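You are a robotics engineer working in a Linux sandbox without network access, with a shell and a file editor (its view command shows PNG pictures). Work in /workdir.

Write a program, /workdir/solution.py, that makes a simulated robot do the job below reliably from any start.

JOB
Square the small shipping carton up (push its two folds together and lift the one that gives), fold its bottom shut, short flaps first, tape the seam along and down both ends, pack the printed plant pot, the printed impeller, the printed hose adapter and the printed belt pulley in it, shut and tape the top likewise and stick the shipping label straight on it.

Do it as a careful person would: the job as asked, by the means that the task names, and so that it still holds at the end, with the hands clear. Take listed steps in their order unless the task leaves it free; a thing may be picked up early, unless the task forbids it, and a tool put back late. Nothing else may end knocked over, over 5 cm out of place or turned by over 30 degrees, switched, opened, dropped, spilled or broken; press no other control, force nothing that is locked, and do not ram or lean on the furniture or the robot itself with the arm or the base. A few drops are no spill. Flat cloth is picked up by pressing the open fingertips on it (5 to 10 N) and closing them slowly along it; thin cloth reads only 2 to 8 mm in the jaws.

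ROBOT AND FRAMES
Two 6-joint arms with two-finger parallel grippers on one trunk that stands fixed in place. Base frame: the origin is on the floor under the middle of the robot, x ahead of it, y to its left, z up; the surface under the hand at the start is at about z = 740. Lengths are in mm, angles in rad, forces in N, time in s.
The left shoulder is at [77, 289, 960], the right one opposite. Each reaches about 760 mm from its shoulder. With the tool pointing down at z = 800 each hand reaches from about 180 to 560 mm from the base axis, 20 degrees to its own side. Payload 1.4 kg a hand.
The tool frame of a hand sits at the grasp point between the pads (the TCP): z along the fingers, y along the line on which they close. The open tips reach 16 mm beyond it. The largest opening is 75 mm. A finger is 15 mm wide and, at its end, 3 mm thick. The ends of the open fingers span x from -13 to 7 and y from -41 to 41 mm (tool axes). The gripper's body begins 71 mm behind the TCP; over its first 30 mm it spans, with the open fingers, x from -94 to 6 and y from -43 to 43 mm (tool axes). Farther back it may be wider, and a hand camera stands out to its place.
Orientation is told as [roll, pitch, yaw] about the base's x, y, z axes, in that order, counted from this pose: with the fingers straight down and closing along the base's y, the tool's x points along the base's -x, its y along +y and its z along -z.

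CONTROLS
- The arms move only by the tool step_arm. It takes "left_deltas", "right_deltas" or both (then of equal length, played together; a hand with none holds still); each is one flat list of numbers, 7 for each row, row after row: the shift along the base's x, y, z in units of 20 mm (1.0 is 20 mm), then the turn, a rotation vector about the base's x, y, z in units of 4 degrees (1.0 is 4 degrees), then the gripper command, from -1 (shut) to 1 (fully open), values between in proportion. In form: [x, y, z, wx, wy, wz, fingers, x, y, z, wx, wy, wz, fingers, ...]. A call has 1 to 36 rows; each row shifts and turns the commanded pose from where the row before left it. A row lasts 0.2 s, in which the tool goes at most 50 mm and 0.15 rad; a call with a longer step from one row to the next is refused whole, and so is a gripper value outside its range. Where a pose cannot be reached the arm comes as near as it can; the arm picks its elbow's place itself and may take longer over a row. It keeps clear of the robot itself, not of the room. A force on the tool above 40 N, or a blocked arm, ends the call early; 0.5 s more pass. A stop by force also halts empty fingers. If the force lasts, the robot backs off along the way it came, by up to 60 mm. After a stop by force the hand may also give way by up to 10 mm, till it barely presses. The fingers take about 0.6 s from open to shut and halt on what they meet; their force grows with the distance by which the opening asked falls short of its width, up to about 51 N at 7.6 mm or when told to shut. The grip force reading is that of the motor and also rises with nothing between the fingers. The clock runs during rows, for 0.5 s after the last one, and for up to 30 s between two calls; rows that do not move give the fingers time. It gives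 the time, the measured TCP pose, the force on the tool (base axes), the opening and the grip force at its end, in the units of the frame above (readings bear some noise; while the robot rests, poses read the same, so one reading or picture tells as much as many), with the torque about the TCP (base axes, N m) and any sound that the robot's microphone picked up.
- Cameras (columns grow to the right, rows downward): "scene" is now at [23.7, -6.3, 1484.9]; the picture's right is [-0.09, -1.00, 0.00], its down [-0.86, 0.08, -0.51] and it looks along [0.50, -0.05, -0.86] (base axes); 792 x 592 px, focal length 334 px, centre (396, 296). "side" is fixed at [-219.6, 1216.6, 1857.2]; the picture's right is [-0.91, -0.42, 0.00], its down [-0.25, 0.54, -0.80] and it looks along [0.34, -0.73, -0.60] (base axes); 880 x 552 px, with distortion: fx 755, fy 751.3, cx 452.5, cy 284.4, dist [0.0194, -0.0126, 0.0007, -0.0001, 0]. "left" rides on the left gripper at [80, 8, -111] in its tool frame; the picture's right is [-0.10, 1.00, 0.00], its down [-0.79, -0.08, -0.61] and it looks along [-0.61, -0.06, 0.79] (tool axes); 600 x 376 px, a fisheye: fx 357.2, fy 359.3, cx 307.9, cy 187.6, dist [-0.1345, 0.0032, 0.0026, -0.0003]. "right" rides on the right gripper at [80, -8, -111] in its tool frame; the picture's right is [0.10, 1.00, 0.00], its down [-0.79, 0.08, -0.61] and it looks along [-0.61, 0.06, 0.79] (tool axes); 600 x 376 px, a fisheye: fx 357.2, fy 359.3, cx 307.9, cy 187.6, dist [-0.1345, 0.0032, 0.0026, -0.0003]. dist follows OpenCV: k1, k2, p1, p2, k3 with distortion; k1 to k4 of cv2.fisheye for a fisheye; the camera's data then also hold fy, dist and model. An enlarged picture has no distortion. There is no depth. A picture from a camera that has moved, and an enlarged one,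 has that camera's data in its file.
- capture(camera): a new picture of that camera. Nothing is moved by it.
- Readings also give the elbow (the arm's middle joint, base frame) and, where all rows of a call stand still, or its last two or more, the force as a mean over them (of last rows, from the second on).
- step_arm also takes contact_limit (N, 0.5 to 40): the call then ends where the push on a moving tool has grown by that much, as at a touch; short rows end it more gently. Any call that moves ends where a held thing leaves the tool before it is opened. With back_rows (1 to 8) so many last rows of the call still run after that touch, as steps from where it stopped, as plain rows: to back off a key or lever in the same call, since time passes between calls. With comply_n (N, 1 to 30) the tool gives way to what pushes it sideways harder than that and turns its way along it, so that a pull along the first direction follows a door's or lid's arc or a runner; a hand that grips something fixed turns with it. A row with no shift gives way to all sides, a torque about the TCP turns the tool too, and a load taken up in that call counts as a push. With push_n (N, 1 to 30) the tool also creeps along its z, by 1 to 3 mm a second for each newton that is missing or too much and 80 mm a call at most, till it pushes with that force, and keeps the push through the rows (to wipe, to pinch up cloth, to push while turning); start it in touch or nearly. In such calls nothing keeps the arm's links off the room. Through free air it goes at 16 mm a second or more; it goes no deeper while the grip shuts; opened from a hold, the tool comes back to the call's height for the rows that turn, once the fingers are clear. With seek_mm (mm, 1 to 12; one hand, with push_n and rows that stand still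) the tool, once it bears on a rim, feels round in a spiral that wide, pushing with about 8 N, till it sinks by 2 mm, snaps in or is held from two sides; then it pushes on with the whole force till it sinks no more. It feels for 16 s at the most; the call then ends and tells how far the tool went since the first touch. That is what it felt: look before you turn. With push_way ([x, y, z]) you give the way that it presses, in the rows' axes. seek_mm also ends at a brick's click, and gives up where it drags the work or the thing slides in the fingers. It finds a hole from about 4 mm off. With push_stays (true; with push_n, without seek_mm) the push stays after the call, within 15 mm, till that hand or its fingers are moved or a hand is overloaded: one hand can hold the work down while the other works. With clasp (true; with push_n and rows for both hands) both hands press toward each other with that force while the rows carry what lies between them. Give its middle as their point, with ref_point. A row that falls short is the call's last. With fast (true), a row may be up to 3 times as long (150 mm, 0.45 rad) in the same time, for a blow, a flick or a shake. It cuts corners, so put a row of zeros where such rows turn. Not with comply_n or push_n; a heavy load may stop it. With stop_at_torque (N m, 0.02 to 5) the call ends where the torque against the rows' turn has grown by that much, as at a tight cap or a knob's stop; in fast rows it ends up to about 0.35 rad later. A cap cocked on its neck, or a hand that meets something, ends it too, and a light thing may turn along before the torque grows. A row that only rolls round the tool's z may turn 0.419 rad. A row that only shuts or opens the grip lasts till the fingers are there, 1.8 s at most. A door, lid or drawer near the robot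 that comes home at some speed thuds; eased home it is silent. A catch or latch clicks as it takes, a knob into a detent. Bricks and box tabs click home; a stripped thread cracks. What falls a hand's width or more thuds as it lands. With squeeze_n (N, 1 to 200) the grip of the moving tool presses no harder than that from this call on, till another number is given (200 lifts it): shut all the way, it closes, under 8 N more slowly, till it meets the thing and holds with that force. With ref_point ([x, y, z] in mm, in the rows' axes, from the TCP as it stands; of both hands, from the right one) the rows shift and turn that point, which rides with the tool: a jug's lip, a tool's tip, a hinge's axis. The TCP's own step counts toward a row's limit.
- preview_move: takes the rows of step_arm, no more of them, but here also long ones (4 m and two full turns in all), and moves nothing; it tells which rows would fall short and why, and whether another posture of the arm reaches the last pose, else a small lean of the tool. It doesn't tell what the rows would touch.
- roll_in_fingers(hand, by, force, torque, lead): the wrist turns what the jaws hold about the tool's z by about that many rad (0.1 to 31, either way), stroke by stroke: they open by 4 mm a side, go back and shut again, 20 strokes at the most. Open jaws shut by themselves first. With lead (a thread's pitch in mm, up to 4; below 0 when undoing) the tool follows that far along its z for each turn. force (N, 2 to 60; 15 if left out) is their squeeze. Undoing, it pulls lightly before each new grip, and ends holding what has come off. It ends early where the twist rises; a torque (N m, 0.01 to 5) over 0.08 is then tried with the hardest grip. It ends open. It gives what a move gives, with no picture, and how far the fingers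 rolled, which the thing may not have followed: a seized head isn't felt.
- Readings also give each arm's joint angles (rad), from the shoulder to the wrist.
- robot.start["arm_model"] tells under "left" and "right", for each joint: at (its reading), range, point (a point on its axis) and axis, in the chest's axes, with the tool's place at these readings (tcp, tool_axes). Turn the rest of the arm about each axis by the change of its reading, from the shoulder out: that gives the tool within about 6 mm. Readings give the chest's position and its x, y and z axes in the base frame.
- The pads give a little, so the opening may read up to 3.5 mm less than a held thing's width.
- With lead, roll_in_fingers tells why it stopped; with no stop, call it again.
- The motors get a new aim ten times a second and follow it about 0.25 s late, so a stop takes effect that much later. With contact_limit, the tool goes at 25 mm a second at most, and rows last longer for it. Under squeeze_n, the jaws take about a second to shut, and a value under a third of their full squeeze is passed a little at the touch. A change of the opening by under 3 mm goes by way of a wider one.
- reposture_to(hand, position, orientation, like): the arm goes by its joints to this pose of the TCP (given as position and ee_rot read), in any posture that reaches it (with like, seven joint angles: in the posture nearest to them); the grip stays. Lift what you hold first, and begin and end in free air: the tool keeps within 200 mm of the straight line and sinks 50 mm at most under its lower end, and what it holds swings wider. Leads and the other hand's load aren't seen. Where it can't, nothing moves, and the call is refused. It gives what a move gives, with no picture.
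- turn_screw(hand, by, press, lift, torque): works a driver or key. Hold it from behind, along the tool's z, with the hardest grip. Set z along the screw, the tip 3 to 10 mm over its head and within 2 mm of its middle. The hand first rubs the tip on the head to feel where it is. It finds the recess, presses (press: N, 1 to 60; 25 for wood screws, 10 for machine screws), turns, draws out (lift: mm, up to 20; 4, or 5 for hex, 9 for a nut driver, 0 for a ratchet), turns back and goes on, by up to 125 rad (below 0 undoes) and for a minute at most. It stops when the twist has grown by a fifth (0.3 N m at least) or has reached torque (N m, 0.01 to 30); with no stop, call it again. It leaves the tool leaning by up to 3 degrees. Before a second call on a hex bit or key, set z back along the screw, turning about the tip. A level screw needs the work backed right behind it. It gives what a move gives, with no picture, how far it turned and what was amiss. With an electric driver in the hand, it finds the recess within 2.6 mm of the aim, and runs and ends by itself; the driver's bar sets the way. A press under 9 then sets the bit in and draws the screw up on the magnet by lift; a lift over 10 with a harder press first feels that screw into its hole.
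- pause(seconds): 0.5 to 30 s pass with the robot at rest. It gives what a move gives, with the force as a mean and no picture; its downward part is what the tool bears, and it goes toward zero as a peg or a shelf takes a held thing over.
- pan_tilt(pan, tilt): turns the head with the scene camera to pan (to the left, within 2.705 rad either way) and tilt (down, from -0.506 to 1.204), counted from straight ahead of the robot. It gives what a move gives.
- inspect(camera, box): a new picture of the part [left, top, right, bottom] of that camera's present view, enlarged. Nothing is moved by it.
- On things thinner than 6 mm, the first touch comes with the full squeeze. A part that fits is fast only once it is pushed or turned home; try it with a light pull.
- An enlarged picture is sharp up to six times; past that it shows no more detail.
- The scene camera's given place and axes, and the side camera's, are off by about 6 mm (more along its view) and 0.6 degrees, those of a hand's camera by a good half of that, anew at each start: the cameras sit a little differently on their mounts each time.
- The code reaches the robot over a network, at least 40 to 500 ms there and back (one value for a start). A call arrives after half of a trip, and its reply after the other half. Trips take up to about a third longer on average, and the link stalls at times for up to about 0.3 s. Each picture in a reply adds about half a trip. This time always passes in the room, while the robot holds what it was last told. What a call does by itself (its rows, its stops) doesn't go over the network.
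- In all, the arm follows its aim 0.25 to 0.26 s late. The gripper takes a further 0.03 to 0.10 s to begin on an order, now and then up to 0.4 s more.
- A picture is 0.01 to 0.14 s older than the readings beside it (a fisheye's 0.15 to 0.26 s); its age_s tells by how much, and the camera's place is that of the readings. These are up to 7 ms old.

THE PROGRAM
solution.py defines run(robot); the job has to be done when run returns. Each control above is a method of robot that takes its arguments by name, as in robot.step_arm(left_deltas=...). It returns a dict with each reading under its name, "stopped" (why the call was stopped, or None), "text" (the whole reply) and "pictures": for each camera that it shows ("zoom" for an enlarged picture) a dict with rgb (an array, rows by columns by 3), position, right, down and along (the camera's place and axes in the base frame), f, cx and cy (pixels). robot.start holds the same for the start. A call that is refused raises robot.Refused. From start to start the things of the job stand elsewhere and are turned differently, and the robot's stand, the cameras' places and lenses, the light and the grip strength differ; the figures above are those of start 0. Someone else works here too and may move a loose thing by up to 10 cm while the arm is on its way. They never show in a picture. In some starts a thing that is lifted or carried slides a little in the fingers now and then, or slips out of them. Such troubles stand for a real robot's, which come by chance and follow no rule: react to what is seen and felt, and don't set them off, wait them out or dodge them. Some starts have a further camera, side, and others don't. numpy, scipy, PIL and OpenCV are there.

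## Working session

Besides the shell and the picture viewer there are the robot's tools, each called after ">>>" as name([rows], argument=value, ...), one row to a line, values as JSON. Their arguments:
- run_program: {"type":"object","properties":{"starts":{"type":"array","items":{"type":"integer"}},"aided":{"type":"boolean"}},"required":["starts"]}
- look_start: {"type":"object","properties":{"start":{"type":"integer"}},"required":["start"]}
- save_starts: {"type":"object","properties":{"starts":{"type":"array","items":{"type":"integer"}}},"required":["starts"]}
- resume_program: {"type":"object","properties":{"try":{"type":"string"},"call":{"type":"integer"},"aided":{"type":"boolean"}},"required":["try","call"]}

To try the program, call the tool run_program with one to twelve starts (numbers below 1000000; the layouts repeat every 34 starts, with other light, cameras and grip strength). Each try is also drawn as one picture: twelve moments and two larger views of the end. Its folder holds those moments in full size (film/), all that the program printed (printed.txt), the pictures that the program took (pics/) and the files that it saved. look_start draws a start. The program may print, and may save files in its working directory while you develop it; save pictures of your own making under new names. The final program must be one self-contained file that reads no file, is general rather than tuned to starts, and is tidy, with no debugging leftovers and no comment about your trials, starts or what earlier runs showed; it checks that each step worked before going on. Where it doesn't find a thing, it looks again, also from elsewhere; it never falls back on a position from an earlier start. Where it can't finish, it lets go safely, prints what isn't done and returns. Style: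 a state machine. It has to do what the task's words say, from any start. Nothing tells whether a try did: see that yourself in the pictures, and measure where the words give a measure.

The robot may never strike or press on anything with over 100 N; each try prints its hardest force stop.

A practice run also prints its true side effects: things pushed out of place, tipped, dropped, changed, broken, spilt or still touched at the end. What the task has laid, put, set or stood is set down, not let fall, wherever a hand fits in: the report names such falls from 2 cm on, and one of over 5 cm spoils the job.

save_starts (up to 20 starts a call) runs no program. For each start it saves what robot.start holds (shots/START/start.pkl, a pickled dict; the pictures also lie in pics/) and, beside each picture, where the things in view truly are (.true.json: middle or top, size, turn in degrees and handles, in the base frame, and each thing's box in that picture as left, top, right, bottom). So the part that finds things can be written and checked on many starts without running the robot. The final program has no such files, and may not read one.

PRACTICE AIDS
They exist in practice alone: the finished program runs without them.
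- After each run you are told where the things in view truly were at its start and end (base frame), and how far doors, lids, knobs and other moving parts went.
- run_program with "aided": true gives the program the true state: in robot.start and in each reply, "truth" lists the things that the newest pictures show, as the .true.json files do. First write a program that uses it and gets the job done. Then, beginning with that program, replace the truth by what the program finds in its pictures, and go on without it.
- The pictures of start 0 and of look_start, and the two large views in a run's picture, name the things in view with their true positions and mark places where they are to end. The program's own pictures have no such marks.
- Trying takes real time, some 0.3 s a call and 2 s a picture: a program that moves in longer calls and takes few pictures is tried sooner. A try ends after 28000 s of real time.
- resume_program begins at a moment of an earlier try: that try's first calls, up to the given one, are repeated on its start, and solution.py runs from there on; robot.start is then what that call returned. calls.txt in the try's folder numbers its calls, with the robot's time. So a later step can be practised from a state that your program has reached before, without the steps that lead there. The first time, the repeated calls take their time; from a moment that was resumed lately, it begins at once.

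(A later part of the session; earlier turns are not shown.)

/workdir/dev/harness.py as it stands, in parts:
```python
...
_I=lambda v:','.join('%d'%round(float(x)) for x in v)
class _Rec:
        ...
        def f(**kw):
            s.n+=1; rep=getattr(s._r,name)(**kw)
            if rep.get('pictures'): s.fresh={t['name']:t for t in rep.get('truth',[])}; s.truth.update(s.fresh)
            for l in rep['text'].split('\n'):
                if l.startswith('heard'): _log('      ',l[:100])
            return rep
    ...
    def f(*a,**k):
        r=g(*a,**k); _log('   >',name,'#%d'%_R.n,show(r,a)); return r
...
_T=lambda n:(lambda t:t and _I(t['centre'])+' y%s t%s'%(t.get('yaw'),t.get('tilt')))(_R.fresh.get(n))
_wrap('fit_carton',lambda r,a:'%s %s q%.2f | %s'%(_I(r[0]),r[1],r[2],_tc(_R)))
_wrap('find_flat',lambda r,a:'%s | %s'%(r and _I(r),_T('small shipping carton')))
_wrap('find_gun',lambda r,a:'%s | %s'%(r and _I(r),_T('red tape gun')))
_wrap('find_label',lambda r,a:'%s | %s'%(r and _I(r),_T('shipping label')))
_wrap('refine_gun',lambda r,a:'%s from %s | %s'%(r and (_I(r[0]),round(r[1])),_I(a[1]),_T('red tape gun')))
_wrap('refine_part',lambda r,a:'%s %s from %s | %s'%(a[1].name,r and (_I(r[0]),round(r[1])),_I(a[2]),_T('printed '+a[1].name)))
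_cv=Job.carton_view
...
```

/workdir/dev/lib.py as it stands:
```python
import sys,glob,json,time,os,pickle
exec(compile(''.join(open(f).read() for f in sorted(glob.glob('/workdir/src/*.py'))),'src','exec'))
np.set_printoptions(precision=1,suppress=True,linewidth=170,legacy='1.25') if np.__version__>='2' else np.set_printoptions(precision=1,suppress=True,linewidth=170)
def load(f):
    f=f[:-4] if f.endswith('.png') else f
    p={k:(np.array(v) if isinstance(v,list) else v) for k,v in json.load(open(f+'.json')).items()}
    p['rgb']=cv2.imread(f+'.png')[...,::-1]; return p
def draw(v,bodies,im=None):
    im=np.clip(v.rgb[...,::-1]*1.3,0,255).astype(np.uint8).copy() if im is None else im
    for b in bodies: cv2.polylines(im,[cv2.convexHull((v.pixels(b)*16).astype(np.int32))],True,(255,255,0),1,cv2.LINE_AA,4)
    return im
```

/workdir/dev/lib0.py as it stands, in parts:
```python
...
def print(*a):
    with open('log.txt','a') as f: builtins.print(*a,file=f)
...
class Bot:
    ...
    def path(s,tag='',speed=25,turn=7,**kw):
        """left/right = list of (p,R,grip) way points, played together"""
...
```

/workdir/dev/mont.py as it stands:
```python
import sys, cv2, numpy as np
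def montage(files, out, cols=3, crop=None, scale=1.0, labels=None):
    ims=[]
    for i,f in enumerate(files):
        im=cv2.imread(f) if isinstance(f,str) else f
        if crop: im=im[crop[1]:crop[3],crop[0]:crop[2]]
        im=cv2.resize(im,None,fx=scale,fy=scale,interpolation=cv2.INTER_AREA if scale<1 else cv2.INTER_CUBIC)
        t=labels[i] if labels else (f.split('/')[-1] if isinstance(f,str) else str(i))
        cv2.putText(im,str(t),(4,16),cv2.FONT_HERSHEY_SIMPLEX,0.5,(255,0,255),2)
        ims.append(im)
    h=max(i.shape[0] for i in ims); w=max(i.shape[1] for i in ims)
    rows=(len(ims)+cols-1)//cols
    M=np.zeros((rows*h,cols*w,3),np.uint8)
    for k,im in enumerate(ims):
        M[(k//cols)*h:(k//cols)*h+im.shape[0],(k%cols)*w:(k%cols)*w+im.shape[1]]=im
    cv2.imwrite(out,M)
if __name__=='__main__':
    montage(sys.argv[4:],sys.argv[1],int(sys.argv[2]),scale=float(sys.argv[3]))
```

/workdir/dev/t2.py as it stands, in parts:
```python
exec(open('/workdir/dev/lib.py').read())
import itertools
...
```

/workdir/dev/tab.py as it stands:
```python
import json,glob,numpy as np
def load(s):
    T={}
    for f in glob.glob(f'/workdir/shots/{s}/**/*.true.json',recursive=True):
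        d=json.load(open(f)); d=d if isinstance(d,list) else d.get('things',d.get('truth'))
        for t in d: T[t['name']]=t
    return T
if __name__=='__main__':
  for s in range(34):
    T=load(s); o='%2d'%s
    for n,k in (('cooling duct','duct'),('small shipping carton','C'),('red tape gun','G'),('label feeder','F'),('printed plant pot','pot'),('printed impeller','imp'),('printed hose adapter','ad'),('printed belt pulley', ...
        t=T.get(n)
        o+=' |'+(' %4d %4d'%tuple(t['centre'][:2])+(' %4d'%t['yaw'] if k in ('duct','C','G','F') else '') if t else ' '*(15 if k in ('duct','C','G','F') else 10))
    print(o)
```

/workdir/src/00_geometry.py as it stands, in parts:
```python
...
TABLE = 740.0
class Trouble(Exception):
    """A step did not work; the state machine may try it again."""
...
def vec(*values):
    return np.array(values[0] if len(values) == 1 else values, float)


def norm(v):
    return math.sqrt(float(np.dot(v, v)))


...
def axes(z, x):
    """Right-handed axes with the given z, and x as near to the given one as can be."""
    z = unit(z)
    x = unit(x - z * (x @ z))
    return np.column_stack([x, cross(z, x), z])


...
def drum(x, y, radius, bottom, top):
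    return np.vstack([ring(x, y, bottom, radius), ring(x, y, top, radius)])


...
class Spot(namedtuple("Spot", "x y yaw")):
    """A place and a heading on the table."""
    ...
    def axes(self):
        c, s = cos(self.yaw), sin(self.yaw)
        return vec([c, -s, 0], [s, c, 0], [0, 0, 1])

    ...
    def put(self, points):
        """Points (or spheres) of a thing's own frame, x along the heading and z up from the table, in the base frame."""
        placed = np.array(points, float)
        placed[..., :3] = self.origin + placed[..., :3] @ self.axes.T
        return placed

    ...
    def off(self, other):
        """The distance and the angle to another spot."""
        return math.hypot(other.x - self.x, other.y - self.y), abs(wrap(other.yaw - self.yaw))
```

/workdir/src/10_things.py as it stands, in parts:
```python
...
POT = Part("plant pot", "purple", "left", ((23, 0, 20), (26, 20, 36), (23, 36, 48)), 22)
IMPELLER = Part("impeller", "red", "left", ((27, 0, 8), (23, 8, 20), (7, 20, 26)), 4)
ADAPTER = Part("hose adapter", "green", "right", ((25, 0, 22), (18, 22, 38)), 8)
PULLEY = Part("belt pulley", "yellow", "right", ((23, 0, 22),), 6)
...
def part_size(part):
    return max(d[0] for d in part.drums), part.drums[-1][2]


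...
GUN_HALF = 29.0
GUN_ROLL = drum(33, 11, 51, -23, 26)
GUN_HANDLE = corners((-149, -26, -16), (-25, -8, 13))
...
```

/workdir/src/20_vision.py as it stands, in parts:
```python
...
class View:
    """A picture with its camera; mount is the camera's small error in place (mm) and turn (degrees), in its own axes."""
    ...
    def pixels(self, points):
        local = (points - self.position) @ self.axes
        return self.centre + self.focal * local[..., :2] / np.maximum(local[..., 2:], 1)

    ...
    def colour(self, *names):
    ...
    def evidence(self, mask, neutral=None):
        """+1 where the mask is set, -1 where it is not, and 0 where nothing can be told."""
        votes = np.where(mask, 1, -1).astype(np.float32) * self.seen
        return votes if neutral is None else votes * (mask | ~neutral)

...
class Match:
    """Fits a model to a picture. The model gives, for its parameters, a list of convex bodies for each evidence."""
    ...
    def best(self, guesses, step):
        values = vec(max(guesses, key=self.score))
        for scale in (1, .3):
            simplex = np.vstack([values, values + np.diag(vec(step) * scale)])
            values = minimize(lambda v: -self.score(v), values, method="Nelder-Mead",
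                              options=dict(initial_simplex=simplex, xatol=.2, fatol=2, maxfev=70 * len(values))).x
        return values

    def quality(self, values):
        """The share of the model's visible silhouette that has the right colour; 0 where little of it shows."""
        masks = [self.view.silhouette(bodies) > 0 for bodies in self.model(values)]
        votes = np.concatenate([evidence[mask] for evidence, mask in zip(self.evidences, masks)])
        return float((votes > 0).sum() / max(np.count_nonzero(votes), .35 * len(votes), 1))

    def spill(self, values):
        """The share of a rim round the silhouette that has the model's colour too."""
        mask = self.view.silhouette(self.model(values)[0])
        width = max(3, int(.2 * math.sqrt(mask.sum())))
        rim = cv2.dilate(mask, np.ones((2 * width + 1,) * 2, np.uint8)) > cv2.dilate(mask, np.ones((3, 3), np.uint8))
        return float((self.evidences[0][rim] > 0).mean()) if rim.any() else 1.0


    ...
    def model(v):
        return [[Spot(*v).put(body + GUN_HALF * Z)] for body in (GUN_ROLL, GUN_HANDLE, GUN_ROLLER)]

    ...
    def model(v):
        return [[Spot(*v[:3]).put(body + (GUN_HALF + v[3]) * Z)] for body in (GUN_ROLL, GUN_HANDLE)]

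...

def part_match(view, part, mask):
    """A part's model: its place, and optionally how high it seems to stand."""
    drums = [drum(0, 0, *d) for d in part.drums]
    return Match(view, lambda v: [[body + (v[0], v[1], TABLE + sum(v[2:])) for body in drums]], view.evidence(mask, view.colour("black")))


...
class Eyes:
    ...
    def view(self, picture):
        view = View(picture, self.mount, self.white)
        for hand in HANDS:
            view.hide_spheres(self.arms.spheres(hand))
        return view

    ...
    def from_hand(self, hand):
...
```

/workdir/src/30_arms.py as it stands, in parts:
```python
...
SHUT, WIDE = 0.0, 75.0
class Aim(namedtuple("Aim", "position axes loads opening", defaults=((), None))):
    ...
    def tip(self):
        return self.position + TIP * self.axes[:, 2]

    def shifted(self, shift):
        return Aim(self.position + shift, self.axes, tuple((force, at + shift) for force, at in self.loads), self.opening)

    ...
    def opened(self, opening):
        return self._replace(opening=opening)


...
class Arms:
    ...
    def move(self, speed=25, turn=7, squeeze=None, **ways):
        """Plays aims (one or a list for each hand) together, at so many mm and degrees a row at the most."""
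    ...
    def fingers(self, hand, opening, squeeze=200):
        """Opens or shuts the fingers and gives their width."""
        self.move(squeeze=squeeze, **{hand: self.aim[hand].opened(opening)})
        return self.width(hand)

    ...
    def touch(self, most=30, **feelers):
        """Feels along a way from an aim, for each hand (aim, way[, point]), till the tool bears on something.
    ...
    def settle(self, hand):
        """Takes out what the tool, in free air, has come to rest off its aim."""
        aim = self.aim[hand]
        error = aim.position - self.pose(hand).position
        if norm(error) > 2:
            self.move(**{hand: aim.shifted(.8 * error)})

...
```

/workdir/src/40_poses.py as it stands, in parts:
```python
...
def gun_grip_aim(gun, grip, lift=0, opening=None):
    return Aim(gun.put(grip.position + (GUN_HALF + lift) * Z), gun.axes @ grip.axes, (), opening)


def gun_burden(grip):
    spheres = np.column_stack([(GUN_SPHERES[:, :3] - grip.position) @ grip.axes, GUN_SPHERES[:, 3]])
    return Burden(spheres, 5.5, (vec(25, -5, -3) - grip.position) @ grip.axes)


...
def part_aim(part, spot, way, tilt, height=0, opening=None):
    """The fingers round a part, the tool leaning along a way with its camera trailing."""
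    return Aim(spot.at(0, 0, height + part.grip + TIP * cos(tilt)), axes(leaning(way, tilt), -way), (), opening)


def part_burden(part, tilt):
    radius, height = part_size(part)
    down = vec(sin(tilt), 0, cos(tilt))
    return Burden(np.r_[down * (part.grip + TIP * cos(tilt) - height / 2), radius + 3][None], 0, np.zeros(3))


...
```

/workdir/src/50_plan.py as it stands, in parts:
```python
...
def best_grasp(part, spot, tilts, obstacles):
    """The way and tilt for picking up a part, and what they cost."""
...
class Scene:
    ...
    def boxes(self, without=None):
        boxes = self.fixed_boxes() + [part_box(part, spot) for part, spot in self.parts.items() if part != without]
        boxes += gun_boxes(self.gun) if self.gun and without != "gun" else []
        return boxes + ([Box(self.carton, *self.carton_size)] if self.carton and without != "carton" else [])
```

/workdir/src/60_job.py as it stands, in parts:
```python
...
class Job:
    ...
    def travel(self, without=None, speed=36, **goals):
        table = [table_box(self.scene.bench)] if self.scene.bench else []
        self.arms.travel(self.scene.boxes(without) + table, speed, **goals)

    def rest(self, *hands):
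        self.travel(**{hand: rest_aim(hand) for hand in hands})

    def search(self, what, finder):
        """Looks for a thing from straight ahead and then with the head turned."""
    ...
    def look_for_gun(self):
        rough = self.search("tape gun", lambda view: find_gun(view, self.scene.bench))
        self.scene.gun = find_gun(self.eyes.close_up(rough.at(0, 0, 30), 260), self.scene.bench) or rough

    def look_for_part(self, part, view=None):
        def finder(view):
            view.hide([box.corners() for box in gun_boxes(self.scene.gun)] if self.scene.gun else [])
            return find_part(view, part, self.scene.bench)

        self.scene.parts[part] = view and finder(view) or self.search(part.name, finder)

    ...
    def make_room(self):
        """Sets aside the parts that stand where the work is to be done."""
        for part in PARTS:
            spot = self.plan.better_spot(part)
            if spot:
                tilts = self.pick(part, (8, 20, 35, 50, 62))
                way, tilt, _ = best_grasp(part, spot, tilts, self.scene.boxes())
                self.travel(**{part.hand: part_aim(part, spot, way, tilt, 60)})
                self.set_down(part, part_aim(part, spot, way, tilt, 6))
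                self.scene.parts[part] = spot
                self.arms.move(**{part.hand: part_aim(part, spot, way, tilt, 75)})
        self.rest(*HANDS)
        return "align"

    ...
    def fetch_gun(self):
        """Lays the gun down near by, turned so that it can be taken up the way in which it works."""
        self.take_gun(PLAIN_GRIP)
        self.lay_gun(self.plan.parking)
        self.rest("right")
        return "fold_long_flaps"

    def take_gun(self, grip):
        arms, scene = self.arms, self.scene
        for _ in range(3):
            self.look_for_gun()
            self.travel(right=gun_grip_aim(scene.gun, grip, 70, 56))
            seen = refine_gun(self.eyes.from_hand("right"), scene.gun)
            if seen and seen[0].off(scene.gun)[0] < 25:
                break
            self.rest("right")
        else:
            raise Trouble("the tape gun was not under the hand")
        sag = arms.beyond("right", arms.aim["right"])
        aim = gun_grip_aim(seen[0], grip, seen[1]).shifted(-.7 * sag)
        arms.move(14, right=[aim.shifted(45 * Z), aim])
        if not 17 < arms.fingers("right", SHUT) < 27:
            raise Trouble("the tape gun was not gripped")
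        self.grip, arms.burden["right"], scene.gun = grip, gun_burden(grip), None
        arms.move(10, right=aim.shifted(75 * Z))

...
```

View /workdir/view/a.png

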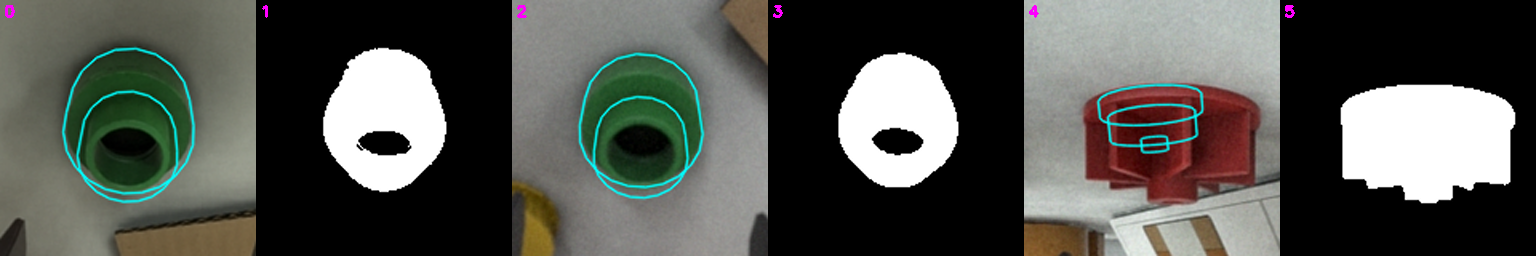

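```bash
cd /workdir; cat > dev/t1.py <<'E'
exec(open('dev/lib.py').read())
from mont import montage
ims=[]
def hv(f):
    p=load(f); v=View(p)
    c=v.rgb[::4,::4].reshape(-1,3); pl=c[(c.min(1)>.72*c.max(1))&(c.max(1)>70)]; v.white=np.median(pl,0); return v
prof={'green':(lambda a:((a[0],0,a[1]),(25,a[1],a[2]),(a[3],a[2],38)),(22,17,21,16)),
 'red':(lambda a:((27,0,a[0]),(a[1],a[0],a[2]),(a[3],a[2],26)),(3,25,19,7)),
 'yellow':(lambda a:((23,0,a[0]),(a[1],a[0],a[2]),(a[3],a[2],22)),(3,21,19,23))}
for r,part,true in ((0,ADAPTER,(301,-304,0)),(22,ADAPTER,(485,-290,0)),(13,IMPELLER,(641,-32,25)),(0,PULLEY,(286,-426,0))):
    v=hv(f'runs/041_start{r}/pics/011_zoom'); f,a0=prof[part.colour]
    m=Match(v,lambda w:[[drum(w[0],w[1],d[0],TABLE+w[2]+d[1],TABLE+w[2]+d[2]) for d in f(w[3:])]],v.evidence(v.colour(part.colour),v.colour('black')))
    val=(*true,*a0)
    for k in range(4): val=m.best([val],(4,4,4,2,2,2,2))
    print(r,val,m.quality(val),m.spill(val))
    im=draw(v,m.model(val)[0]); u=v.pixels(vec(*val[:2],755+val[2])).astype(int)
    crop=lambda i:i[u[1]-70:u[1]+70,u[0]-70:u[0]+70]
    ims+=[crop(im)]
montage(ims,'view/a.png',4,scale=2.4)
E
python3 dev/t1.py
```

```text
0 [ 295.  -304.6  -13.3   22.9   23.3   22.9   18.9] 0.9760344121261778 0.0
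22 [ 486.  -289.4   -2.    22.7   20.6   20.3   15.5] 0.9822869955156951 0.0
13 [639.1 -38.8  28.6   3.6  25.1  20.8   7.9] 0.9504381988516168 0.022475277195085405
0 [ 277.3 -428.4   -8.3    6.3   23.1   21.7   22.6] 0.9893516646448308 0.0010504201680672268
```

View /workdir/view/a.png

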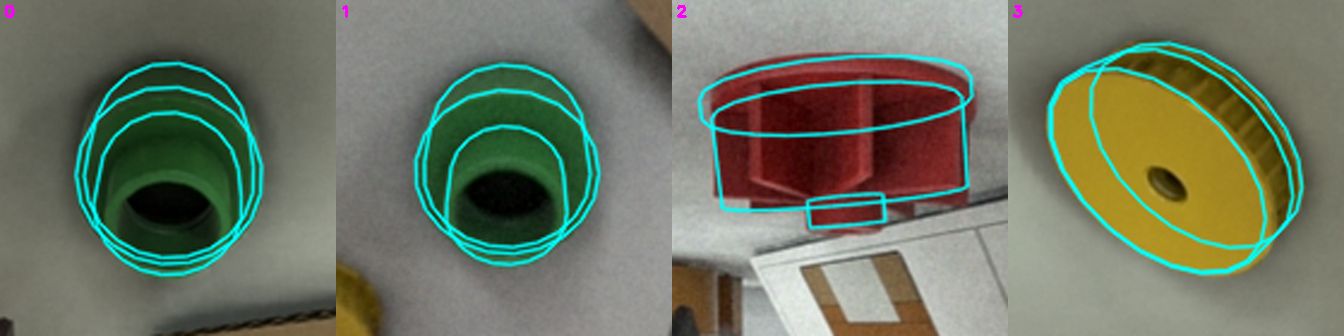

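```bash
cd /workdir; python3 dev/tab.py 2>&1 | cut -c1-200 | head -40
```

```text
 0 |                |  407  -21  -72 |                |  546  292  -57 |  387  366 |  389  205 |  301 -304 |  286 -426
 1 |                |  350   69   -3 |                |  388  302  -72 |  328  434 |  262  307 |  394 -203 |  313 -378
 2 |                |  454   68  -83 |                |  524  326  -60 |  372  417 |  326  281 |  308 -216 |  347 -343
 3 |  455  482  -90 |  519   15 -102 |                |                |  420  312 |  529  199 |  406 -279 |  431 -377
 4 |  405  482  -90 |                |                |                |  419  220 |  504  391 |  356 -278 |  362 -364
 5 |  455  432  -90 |  503  -26  -96 |                |                |  554  340 |  500  142 |  450 -344 |  471 -431
 6 |                |  401   91  -95 |                |                |  284  305 |  260  405 |  389 -214 |  286 -284
 7 |                |  519 -298 -134 |                |                |  695   33 |  581  -79 |  204 -374 |  158 -466
 8 |  355  482  -90 |  424  -26  -79 |                |                |  364  359 |  611  130 |  311 -262 |  319 -412
 9 |                |  380   35  -90 |                |  511  276  -45 |  262  386 |  272  264 |  229 -287 |  264 -362
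10 |  405  532  -90 |  450   -9  -58 |                |                |  410  309 |  358  207 |  365 -257 |  350 -423
11 |  355  482  -90 |  430   35  -90 |                |                |  314  305 |  428  319 |  330 -281 |  325 -386
12 |  455  582  -90 |  447   88  -88 |                |                |  481  465 |  414  333 |  433 -208 |  403 -368
13 |  405  432  -90 |  438   21  -80 |                |                |  398  216 |  641  -32 |  408 -299 |  387 -452
14 |                |  505   58  -78 |                |  570  318  -74 |  425  374 |  378  241 |  444 -263 |  408 -430
15 |                |  480   85  -90 |                |  611  326  -45 |  341  229 |  431  282 |  349 -258 |  324 -354
16 |  405  532  -90 |  515   75 -101 |                |                |  428  347 |  437  246 |  360 -237 |  372 -363
17 |                |                |                |                |  361  273 |  660   44 |  352 -256 |  336 -368
18 |                |                |                |  611  326  -45 |  477  252 |  330  293 |  352 -212 |  385 -379
19 |  355  532  -90 |  484   78 -124 |                |                |  427  298 |  476  411 |  337 -349 |  387 -463
20 |  355  482  -90 |  448  -81 -119 |                |                |  331  324 |  445  156 |  323 -382 |  313 -454
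21 |                |  430   35  -90 |                |  561  276  -45 |  374  238 |  607   79 |  350 -300 |  330 -470
22 |  455  532  -90 |  461   41  -66 |                |                |  586  282 |  455  256 |  480 -288 |  510 -374
23 |  455  582  -90 |  530  135  -90 |                |                |  489  470 |  428  348 |  440 -166 |  398 -336
24 |  455  532  -90 |  518   58  -98 |                |                |  391  275 |  478  306 |  429 -217 |  391 -346
25 |  355  432  -90 |  447  -76  -84 |                |                |  392  285 |  353  138 |  292 -353 |  299 -479
26 |  455  482  -90 |  518   47  -93 |                |                |  489  355 |  524  216 |  419 -270 |  456 -442
27 |  455  532  -90 |  502   66  -70 |                |                |  436  275 |  541  264 |  397 -218 |  378 -327
28 |                |  383  104  -77 |                |  548  294   -9 |  390  374 |  305  277 |  370 -257 |  317 -397
29 |  355  482  -90 |  408   20  -96 |                |                |  310  241 |  427  212 |  334 -298 |  320 -457
30 |                |  501   45  -92 |  594 -306   10 |                |  660  181 |  442  273 |  331 -218 |  346 -390
31 |  455  582  -90 |  483  105  -80 |                |                |  435  426 |  597  308 |  422 -204 |  439 -329
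32 |  455  532  -90 |  530   85  -90 |                |                |  456  413 |  458  316 |  439 -221 |  422 -345
33 |  355  532  -90 |  420  -11 -106 |                |                |  387  293 |  388  194 |  340 -305 |  306 -462
```

```bash
cd /workdir; cat > dev/ed.py <<'E'
import re,sys
def sub(f,old,new,count=1):
    p='/workdir/src/'+f; s=open(p).read()
    assert s.count(old)>=1,(f,old[:60])
    assert count!=1 or s.count(old)==1,(f,'multiple',old[:60])
    open(p,'w').write(s.replace(old,new))
def fn(f,name,new):
    """replace a function or method by name"""
    p='/workdir/src/'+f; s=open(p).read()
    m=re.search(r'^( *)def '+name+r'\(',s,re.M); ind=m.group(1)
    e=re.compile(r'\n+(?= {0,%d}[^ \n])'%len(ind)).search(s,s.index('\n',m.end()))
    end=e.start() if e else len(s.rstrip('\n'))
    open(p,'w').write(s[:m.start()]+new.strip('\n')+s[end:])
E
cat > /tmp/e.py <<'E'
import sys; sys.path.insert(0,'/workdir/dev')
from ed import *
sub('10_things.py','((27, 0, 8), (23, 8, 20), (7, 20, 26)), 4)','((27, 0, 4), (25, 4, 20), (8, 20, 26)), 3)')
sub('10_things.py','((25, 0, 22), (18, 22, 38)), 8)','((22.5, 0, 18), (25, 18, 22), (16, 22, 38)), 6)')
fn('20_vision.py','refine_gun','''
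def refine_gun(view, gun, height=0):
    """The gun's spot as a hand's camera sees it, on a table of that height, or None where it is not about there."""
    def model(v):
        return [[Spot(*v).put(body + (GUN_HALF + height) * Z)] for body in (GUN_ROLL, GUN_HANDLE)]

    match = Match(view, model, view.evidence(view.colour("orange", "red")), view.evidence(view.colour("red")))
    values = match.best([(gun.x + x, gun.y + y, gun.yaw) for x in (-12, 0, 12) for y in (-12, 0, 12)], (6, 6, 3))
    return Spot(*values) if match.quality(values) > .6 else None
''')
fn('20_vision.py','part_match','''
def part_match(view, part, mask, height=0):
    drums = [drum(0, 0, *d) for d in part.drums]
    return Match(view, lambda v: [[body + (*v, TABLE + height) for body in drums]], view.evidence(mask, view.colour("black")))
''')
fn('20_vision.py','refine_part','''
def refine_part(view, part, spot, height=0):
    """A part's spot as a hand's camera sees it, on a table of that height, or None where it is not about there."""
    match = part_match(view, part, view.colour(part.colour), height)
    values = match.best([(spot.x + x, spot.y + y) for x in range(-30, 31, 15) for y in range(-30, 31, 15)], (6, 6))
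    return Spot(*values, 0) if match.quality(values) > .6 else None
''')
sub('60_job.py','(8, 20, 35, 50, 62)','(8, 20, 35, 47)')
fn('60_job.py','pick','''
    def reach_round(self, hand, aim_of, spot, refine):
        """Brings the open fingers round a thing, by the hand's camera and by the feel of the table.

        aim_of(spot) is the grip on it. Gives that grip as it turned out, or None where the thing is not at the spot.
        """
        arms, grip = self.arms, aim_of(spot)
        spare = grip.tip[2] - TABLE
        self.travel(**{hand: grip.shifted(66 * Z)})
        seen = refine(self.eyes.from_hand(hand), spot, 0)
        if not seen:
            return None
        shift = seen.origin - spot.origin
        sideways = shift @ grip.axes[:, 1]
        if abs(sideways) > 22 or norm(shift) > 60:
            return None
        spot = Spot(*(spot.origin + .8 * sideways * grip.axes[:, 1])[:2], spot.yaw)
        low = aim_of(spot).shifted((12 - spare) * Z)
        arms.move(15, **{hand: [low.shifted(42 * Z), low]})
        height = 14 - arms.touch(**{hand: (low, -Z)})[hand]
        arms.move(**{hand: aim_of(spot).shifted((height + 1) * Z)})
        seen = refine(self.eyes.from_hand(hand), spot, height)
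        if not seen or seen.off(spot)[0] > 30:
            arms.move(15, **{hand: low.shifted(60 * Z)})
            return None
        grip = aim_of(seen).shifted(height * Z)
        arms.move(8, **{hand: grip})
        arms.settle(hand)
        return grip

    def pick(self, part, tilts):
        """Picks a part up and gives the tilt of the tool, as the only one that keeps the part upright."""
        arms, hand, scene = self.arms, part.hand, self.scene
        for _ in range(3):
            way, tilt, _ = best_grasp(part, scene.parts[part], tilts, scene.boxes(part))
            grip = self.reach_round(hand, lambda spot: part_aim(part, spot, way, tilt, opening=WIDE), scene.parts[part],
                                    lambda view, spot, height: refine_part(view, part, spot, height))
            if grip:
                break
            self.rest(hand)
            self.look_for_part(part)
        else:
            raise Trouble(f"the {part.name} was not under the hand")
        width = arms.fingers(hand, SHUT, 22)
        arms.move(15, **{hand: grip.shifted(70 * Z).opened(SHUT)})
        if min(width, arms.width(hand)) < 1.1 * part_size(part)[0]:
            raise Trouble(f"the {part.name} was not gripped")
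        arms.burden[hand] = part_burden(part, tilt)
        del scene.parts[part]
        return (tilt,)
''')
fn('60_job.py','take_gun','''
    def take_gun(self, grip):
        arms, scene = self.arms, self.scene
        for _ in range(3):
            self.look_for_gun()
            aim = self.reach_round("right", lambda spot: gun_grip_aim(spot, grip, 0, 60), scene.gun, refine_gun)
            if aim:
                break
            self.rest("right")
        else:
            raise Trouble("the tape gun was not under the hand")
        if not 17 < arms.fingers("right", SHUT) < 27:
            raise Trouble("the tape gun was not gripped")
        self.grip, arms.burden["right"], scene.gun = grip, gun_burden(grip), None
        arms.move(10, right=aim.shifted(75 * Z).opened(SHUT))
''')
E
python3 /tmp/e.py; python3 - <<'E'
p='/workdir/dev/harness.py'; s=open(p).read()
s=s.replace("r and (_I(r[0]),round(r[1]))","r and _I(r)").replace("_T('red tape gun')","_T(next((k for k in _R.fresh if 'gun' in k),''))")
open(p,'w').write(s)
E
./mk fetch_gun
```

```text
00:04:49
```

>>> run_program(starts=[0,22,13], aided=true)

```text
start 0: the program ran to its end; ended at 127 s after 77 calls; force stops 0; side effects: none; picture: runs/042_start0/film.png
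truly, at the start (base frame, mm): small shipping carton middle [407.0, -21.0, 742.0], turned -72.0 degrees; printed plant pot middle [387.0, 366.0, 764.0], turned 66.0 degrees; small shipping carton inside top [364.0, -34.0, 818.0], turned -72.0 degrees; printed impeller middle [389.0, 205.0, 753.0], turned 149.0 degrees; printed hose adapter middle [301.0, -304.0, 759.0], turned -127.0 degrees; printed belt pulley middle [286.0, -426.0, 751.0], turned -105.0 degrees; shipping label middle [524.0, 278.0, 815.0], turned -57.0 degrees; small shipping carton back bottom flap middle [368.0, -191.0, 751.0], turned to 0.0 degrees (shut 90.0, open 0.0); small shipping carton front bottom flap middle [322.0, -48.0, 742.0], turned to 0.0 degrees (shut 90.0, open 0.0); small shipping carton left bottom flap middle [315.0, -13.0, 748.0], turned to 0.0 degrees (shut 90.0, open 0.0); small shipping carton back wall middle [453.0, -163.0, 751.0], turned to 178.0 degrees (shut 90.0, open 0.0); small shipping carton left wall middle [396.0, 13.0, 748.0], turned to 2.0 degrees (shut 90.0, open 0.0); small shipping carton left top flap middle [477.0, 39.0, 748.0], turned to 0.0 degrees (shut 90.0, open 0.0); small shipping carton back top flap middle [537.0, -136.0, 751.0], turned to 0.0 degrees (shut 90.0, open 0.0); small shipping carton front top flap middle [491.0, 7.0, 742.0], turned to 0.0 degrees (shut 90.0, open 0.0); label feeder middle [546.0, 292.0, 777.0], turned -57.0 degrees
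truly, at the end (base frame, mm): small shipping carton middle [451.0, 0.0, 742.0], turned -90.0 degrees; printed plant pot middle [387.0, 366.0, 764.0], turned 66.0 degrees; small shipping carton inside top [406.0, 0.0, 819.0], turned -90.0 degrees; printed impeller middle [409.0, 233.0, 753.0], turned 120.0 degrees; printed hose adapter middle [291.0, -328.0, 759.0], turned -133.0 degrees; printed belt pulley middle [286.0, -426.0, 751.0], turned -105.0 degrees; shipping label middle [524.0, 278.0, 815.0], turned -57.0 degrees
truly, parts that move: small shipping carton back bottom flap turns from 90 (shut) to 0 (open) degrees: 0 at the start, 0 to 0 on the way, 0 at the end; small shipping carton front bottom flap turns from 90 (shut) to 0 (open) degrees: 0 at the start, -0.1 to 0 on the way, -0.1 at the end; small shipping carton left bottom flap turns from 90 (shut) to 0 (open) degrees: 0 at the start, 0 to 0.4 on the way, 0.3 at the end; small shipping carton back wall turns from 90 (shut) to 0 (open) degrees: 178 at the start, 177.5 to 178 on the way, 177.5 at the end; small shipping carton left wall turns from 90 (shut) to 0 (open) degrees: 2 at the start, 2 to 2.5 on the way, 2.5 at the end; small shipping carton left top flap turns from 90 (shut) to 0 (open) degrees: 0 at the start, 0 to 0 on the way, 0 at the end; small shipping carton back top flap turns from 90 (shut) to 0 (open) degrees: 0 at the start, 0 to 0 on the way, 0 at the end; small shipping carton front top flap turns from 90 (shut) to 0 (open) degrees: 0 at the start, 0 to 0 on the way, 0 at the end

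start 22: the program ran to its end; ended at 99 s after 59 calls; force stops 0; side effects: none; picture: runs/042_start22/film.png
truly, at the start (base frame, mm): small shipping carton middle [461.0, 41.0, 742.0], turned -66.0 degrees; printed plant pot middle [586.0, 282.0, 764.0], turned -90.0 degrees; small shipping carton inside top [421.0, 23.0, 818.0], turned -66.0 degrees; printed impeller middle [455.0, 256.0, 753.0], turned -103.0 degrees; printed hose adapter middle [480.0, -288.0, 759.0], turned -179.0 degrees; printed belt pulley middle [510.0, -374.0, 751.0], turned -4.0 degrees; shipping label middle [714.0, 262.0, 815.0], turned -10.0 degrees; small shipping carton back bottom flap middle [442.0, -132.0, 751.0], turned to 0.0 degrees (shut 90.0, open 0.0); cooling duct middle [455.0, 532.0, 750.0], turned -90.0 degrees; steel thumb nut middle [450.0, 650.0, 749.0], turned -90.0 degrees; small shipping carton front bottom flap middle [380.0, 5.0, 742.0], turned to 0.0 degrees (shut 90.0, open 0.0); small shipping carton left bottom flap middle [370.0, 39.0, 748.0], turned to 0.0 degrees (shut 90.0, open 0.0); small shipping carton back wall middle [523.0, -95.0, 751.0], turned to 178.0 degrees (shut 90.0, open 0.0); silicone heater cover middle [540.0, 520.0, 751.0], turned -90.0 degrees; small shipping carton left wall middle [447.0, 74.0, 748.0], turned to 2.0 degrees (shut 90.0, open 0.0); clogged nozzle middle [620.0, 534.0, 764.0], turned -90.0 degrees
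truly, at the end (base frame, mm): small shipping carton middle [499.0, 34.0, 742.0], turned -92.0 degrees; printed plant pot middle [529.0, 366.0, 764.0], turned -80.0 degrees; small shipping carton inside top [455.0, 36.0, 818.0], turned -92.0 degrees; printed impeller middle [455.0, 256.0, 753.0], turned -103.0 degrees; printed hose adapter middle [531.0, -442.0, 759.0], turned 88.0 degrees; printed belt pulley middle [510.0, -374.0, 751.0], turned -4.0 degrees; shipping label middle [714.0, 262.0, 815.0], turned -10.0 degrees; small shipping carton front bottom flap middle [411.0, 37.0, 742.0], turned to 0.1 degrees (shut 90.0, open 0.0); small shipping carton left bottom flap middle [416.0, 72.0, 748.0], turned to 0.0 degrees (shut 90.0, open 0.0); small shipping carton right wall middle [494.0, -151.0, 744.0], turned to 2.0 degrees (shut 90.0, open 0.0); small shipping carton right bottom flap middle [409.0, -148.0, 744.0], turned to 0.0 degrees (shut 90.0, open 0.0); small shipping carton back wall middle [495.0, -115.0, 751.0], turned to 178.0 degrees (shut 90.0, open 0.0); small shipping carton back bottom flap middle [406.0, -113.0, 751.0], turned to 0.0 degrees (shut 90.0, open 0.0); small shipping carton left wall middle [501.0, 69.0, 748.0], turned to 2.0 degrees (shut 90.0, open 0.0); small shipping carton back top flap middle [584.0, -118.0, 751.0], turned to 0.0 degrees (shut 90.0, open 0.0); small shipping carton front top flap middle [588.0, 32.0, 742.0], turned to 0.0 degrees (shut 90.0, open 0.0)
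truly, parts that move: small shipping carton back bottom flap turns from 90 (shut) to 0 (open) degrees: 0 at the start, 0 to 0 on the way, 0 at the end; small shipping carton front bottom flap turns from 90 (shut) to 0 (open) degrees: 0 at the start, 0 to 0.1 on the way, 0.1 at the end; small shipping carton left bottom flap turns from 90 (shut) to 0 (open) degrees: 0 at the start, 0 to 0 on the way, 0 at the end; small shipping carton back wall turns from 90 (shut) to 0 (open) degrees: 178 at the start, 178 to 178 on the way, 178 at the end; small shipping carton left wall turns from 90 (shut) to 0 (open) degrees: 2 at the start, 2 to 2 on the way, 2 at the end; small shipping carton back top flap turns from 90 (shut) to 0 (open) degrees: 0 at the start, 0 to 0 on the way, 0 at the end; small shipping carton front top flap turns from 90 (shut) to 0 (open) degrees: 0 at the start, 0 to 0 on the way, 0 at the end; small shipping carton left top flap turns from 90 (shut) to 0 (open) degrees: 0 at the start, 0 to 0 on the way, 0 at the end

start 13: the program ran to its end; ended at 49 s after 20 calls; force stops 0; side effects: none; picture: runs/042_start13/film.png
truly, at the start (base frame, mm): small shipping carton middle [438.0, 21.0, 742.0], turned -80.0 degrees; printed plant pot middle [398.0, 216.0, 764.0], turned 60.0 degrees; small shipping carton inside top [394.0, 13.0, 818.0], turned -80.0 degrees; printed impeller middle [641.0, -32.0, 753.0], turned -125.0 degrees; printed hose adapter middle [408.0, -299.0, 759.0], turned -51.0 degrees; printed belt pulley middle [387.0, -452.0, 751.0], turned 40.0 degrees; shipping label middle [581.0, 215.0, 815.0], turned -23.0 degrees; small shipping carton back bottom flap middle [377.0, -143.0, 751.0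], turned to 0.0 degrees (shut 90.0, open 0.0); small shipping carton back wall middle [464.0, -127.0, 751.0], turned to 178.0 degrees (shut 90.0, open 0.0); cooling duct middle [405.0, 432.0, 750.0], turned -90.0 degrees; steel thumb nut middle [400.0, 550.0, 749.0], turned -90.0 degrees; small shipping carton front bottom flap middle [351.0, 5.0, 742.0], turned to 0.0 degrees (shut 90.0, open 0.0); small shipping carton back top flap middle [552.0, -112.0, 751.0], turned to 0.0 degrees (shut 90.0, open 0.0); small shipping carton left bottom flap middle [348.0, 40.0, 748.0], turned to 0.0 degrees (shut 90.0, open 0.0); silicone heater cover middle [490.0, 420.0, 751.0], turned -90.0 degrees; small shipping carton left wall middle [432.0, 55.0, 748.0], turned to 2.0 degrees (shut 90.0, open 0.0)
truly, at the end (base frame, mm): small shipping carton middle [438.0, 21.0, 742.0], turned -80.0 degrees; printed plant pot middle [398.0, 216.0, 764.0], turned 60.0 degrees; small shipping carton inside top [394.0, 13.0, 818.0], turned -80.0 degrees; printed impeller middle [641.0, -32.0, 753.0], turned -125.0 degrees; printed hose adapter middle [408.0, -299.0, 759.0], turned -51.0 degrees; printed belt pulley middle [387.0, -452.0, 751.0], turned 40.0 degrees; shipping label middle [581.0, 215.0, 815.0], turned -23.0 degrees
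truly, parts that move: small shipping carton back bottom flap turns from 90 (shut) to 0 (open) degrees: 0 at the start, 0 to 0 on the way, 0 at the end; small shipping carton back wall turns from 90 (shut) to 0 (open) degrees: 178 at the start, 178 to 178 on the way, 178 at the end; small shipping carton front bottom flap turns from 90 (shut) to 0 (open) degrees: 0 at the start, 0 to 0 on the way, 0 at the end; small shipping carton back top flap turns from 90 (shut) to 0 (open) degrees: 0 at the start, 0 to 0 on the way, 0 at the end; small shipping carton left bottom flap turns from 90 (shut) to 0 (open) degrees: 0 at the start, 0 to 0 on the way, 0 at the end; small shipping carton left wall turns from 90 (shut) to 0 (open) degrees: 2 at the start, 2 to 2 on the way, 2 at the end; small shipping carton front top flap turns from 90 (shut) to 0 (open) degrees: 0 at the start, 0 to 0 on the way, 0 at the end; small shipping carton left top flap turns from 90 (shut) to 0 (open) degrees: 0 at the start, 0 to 0 on the way, 0 at the end
```

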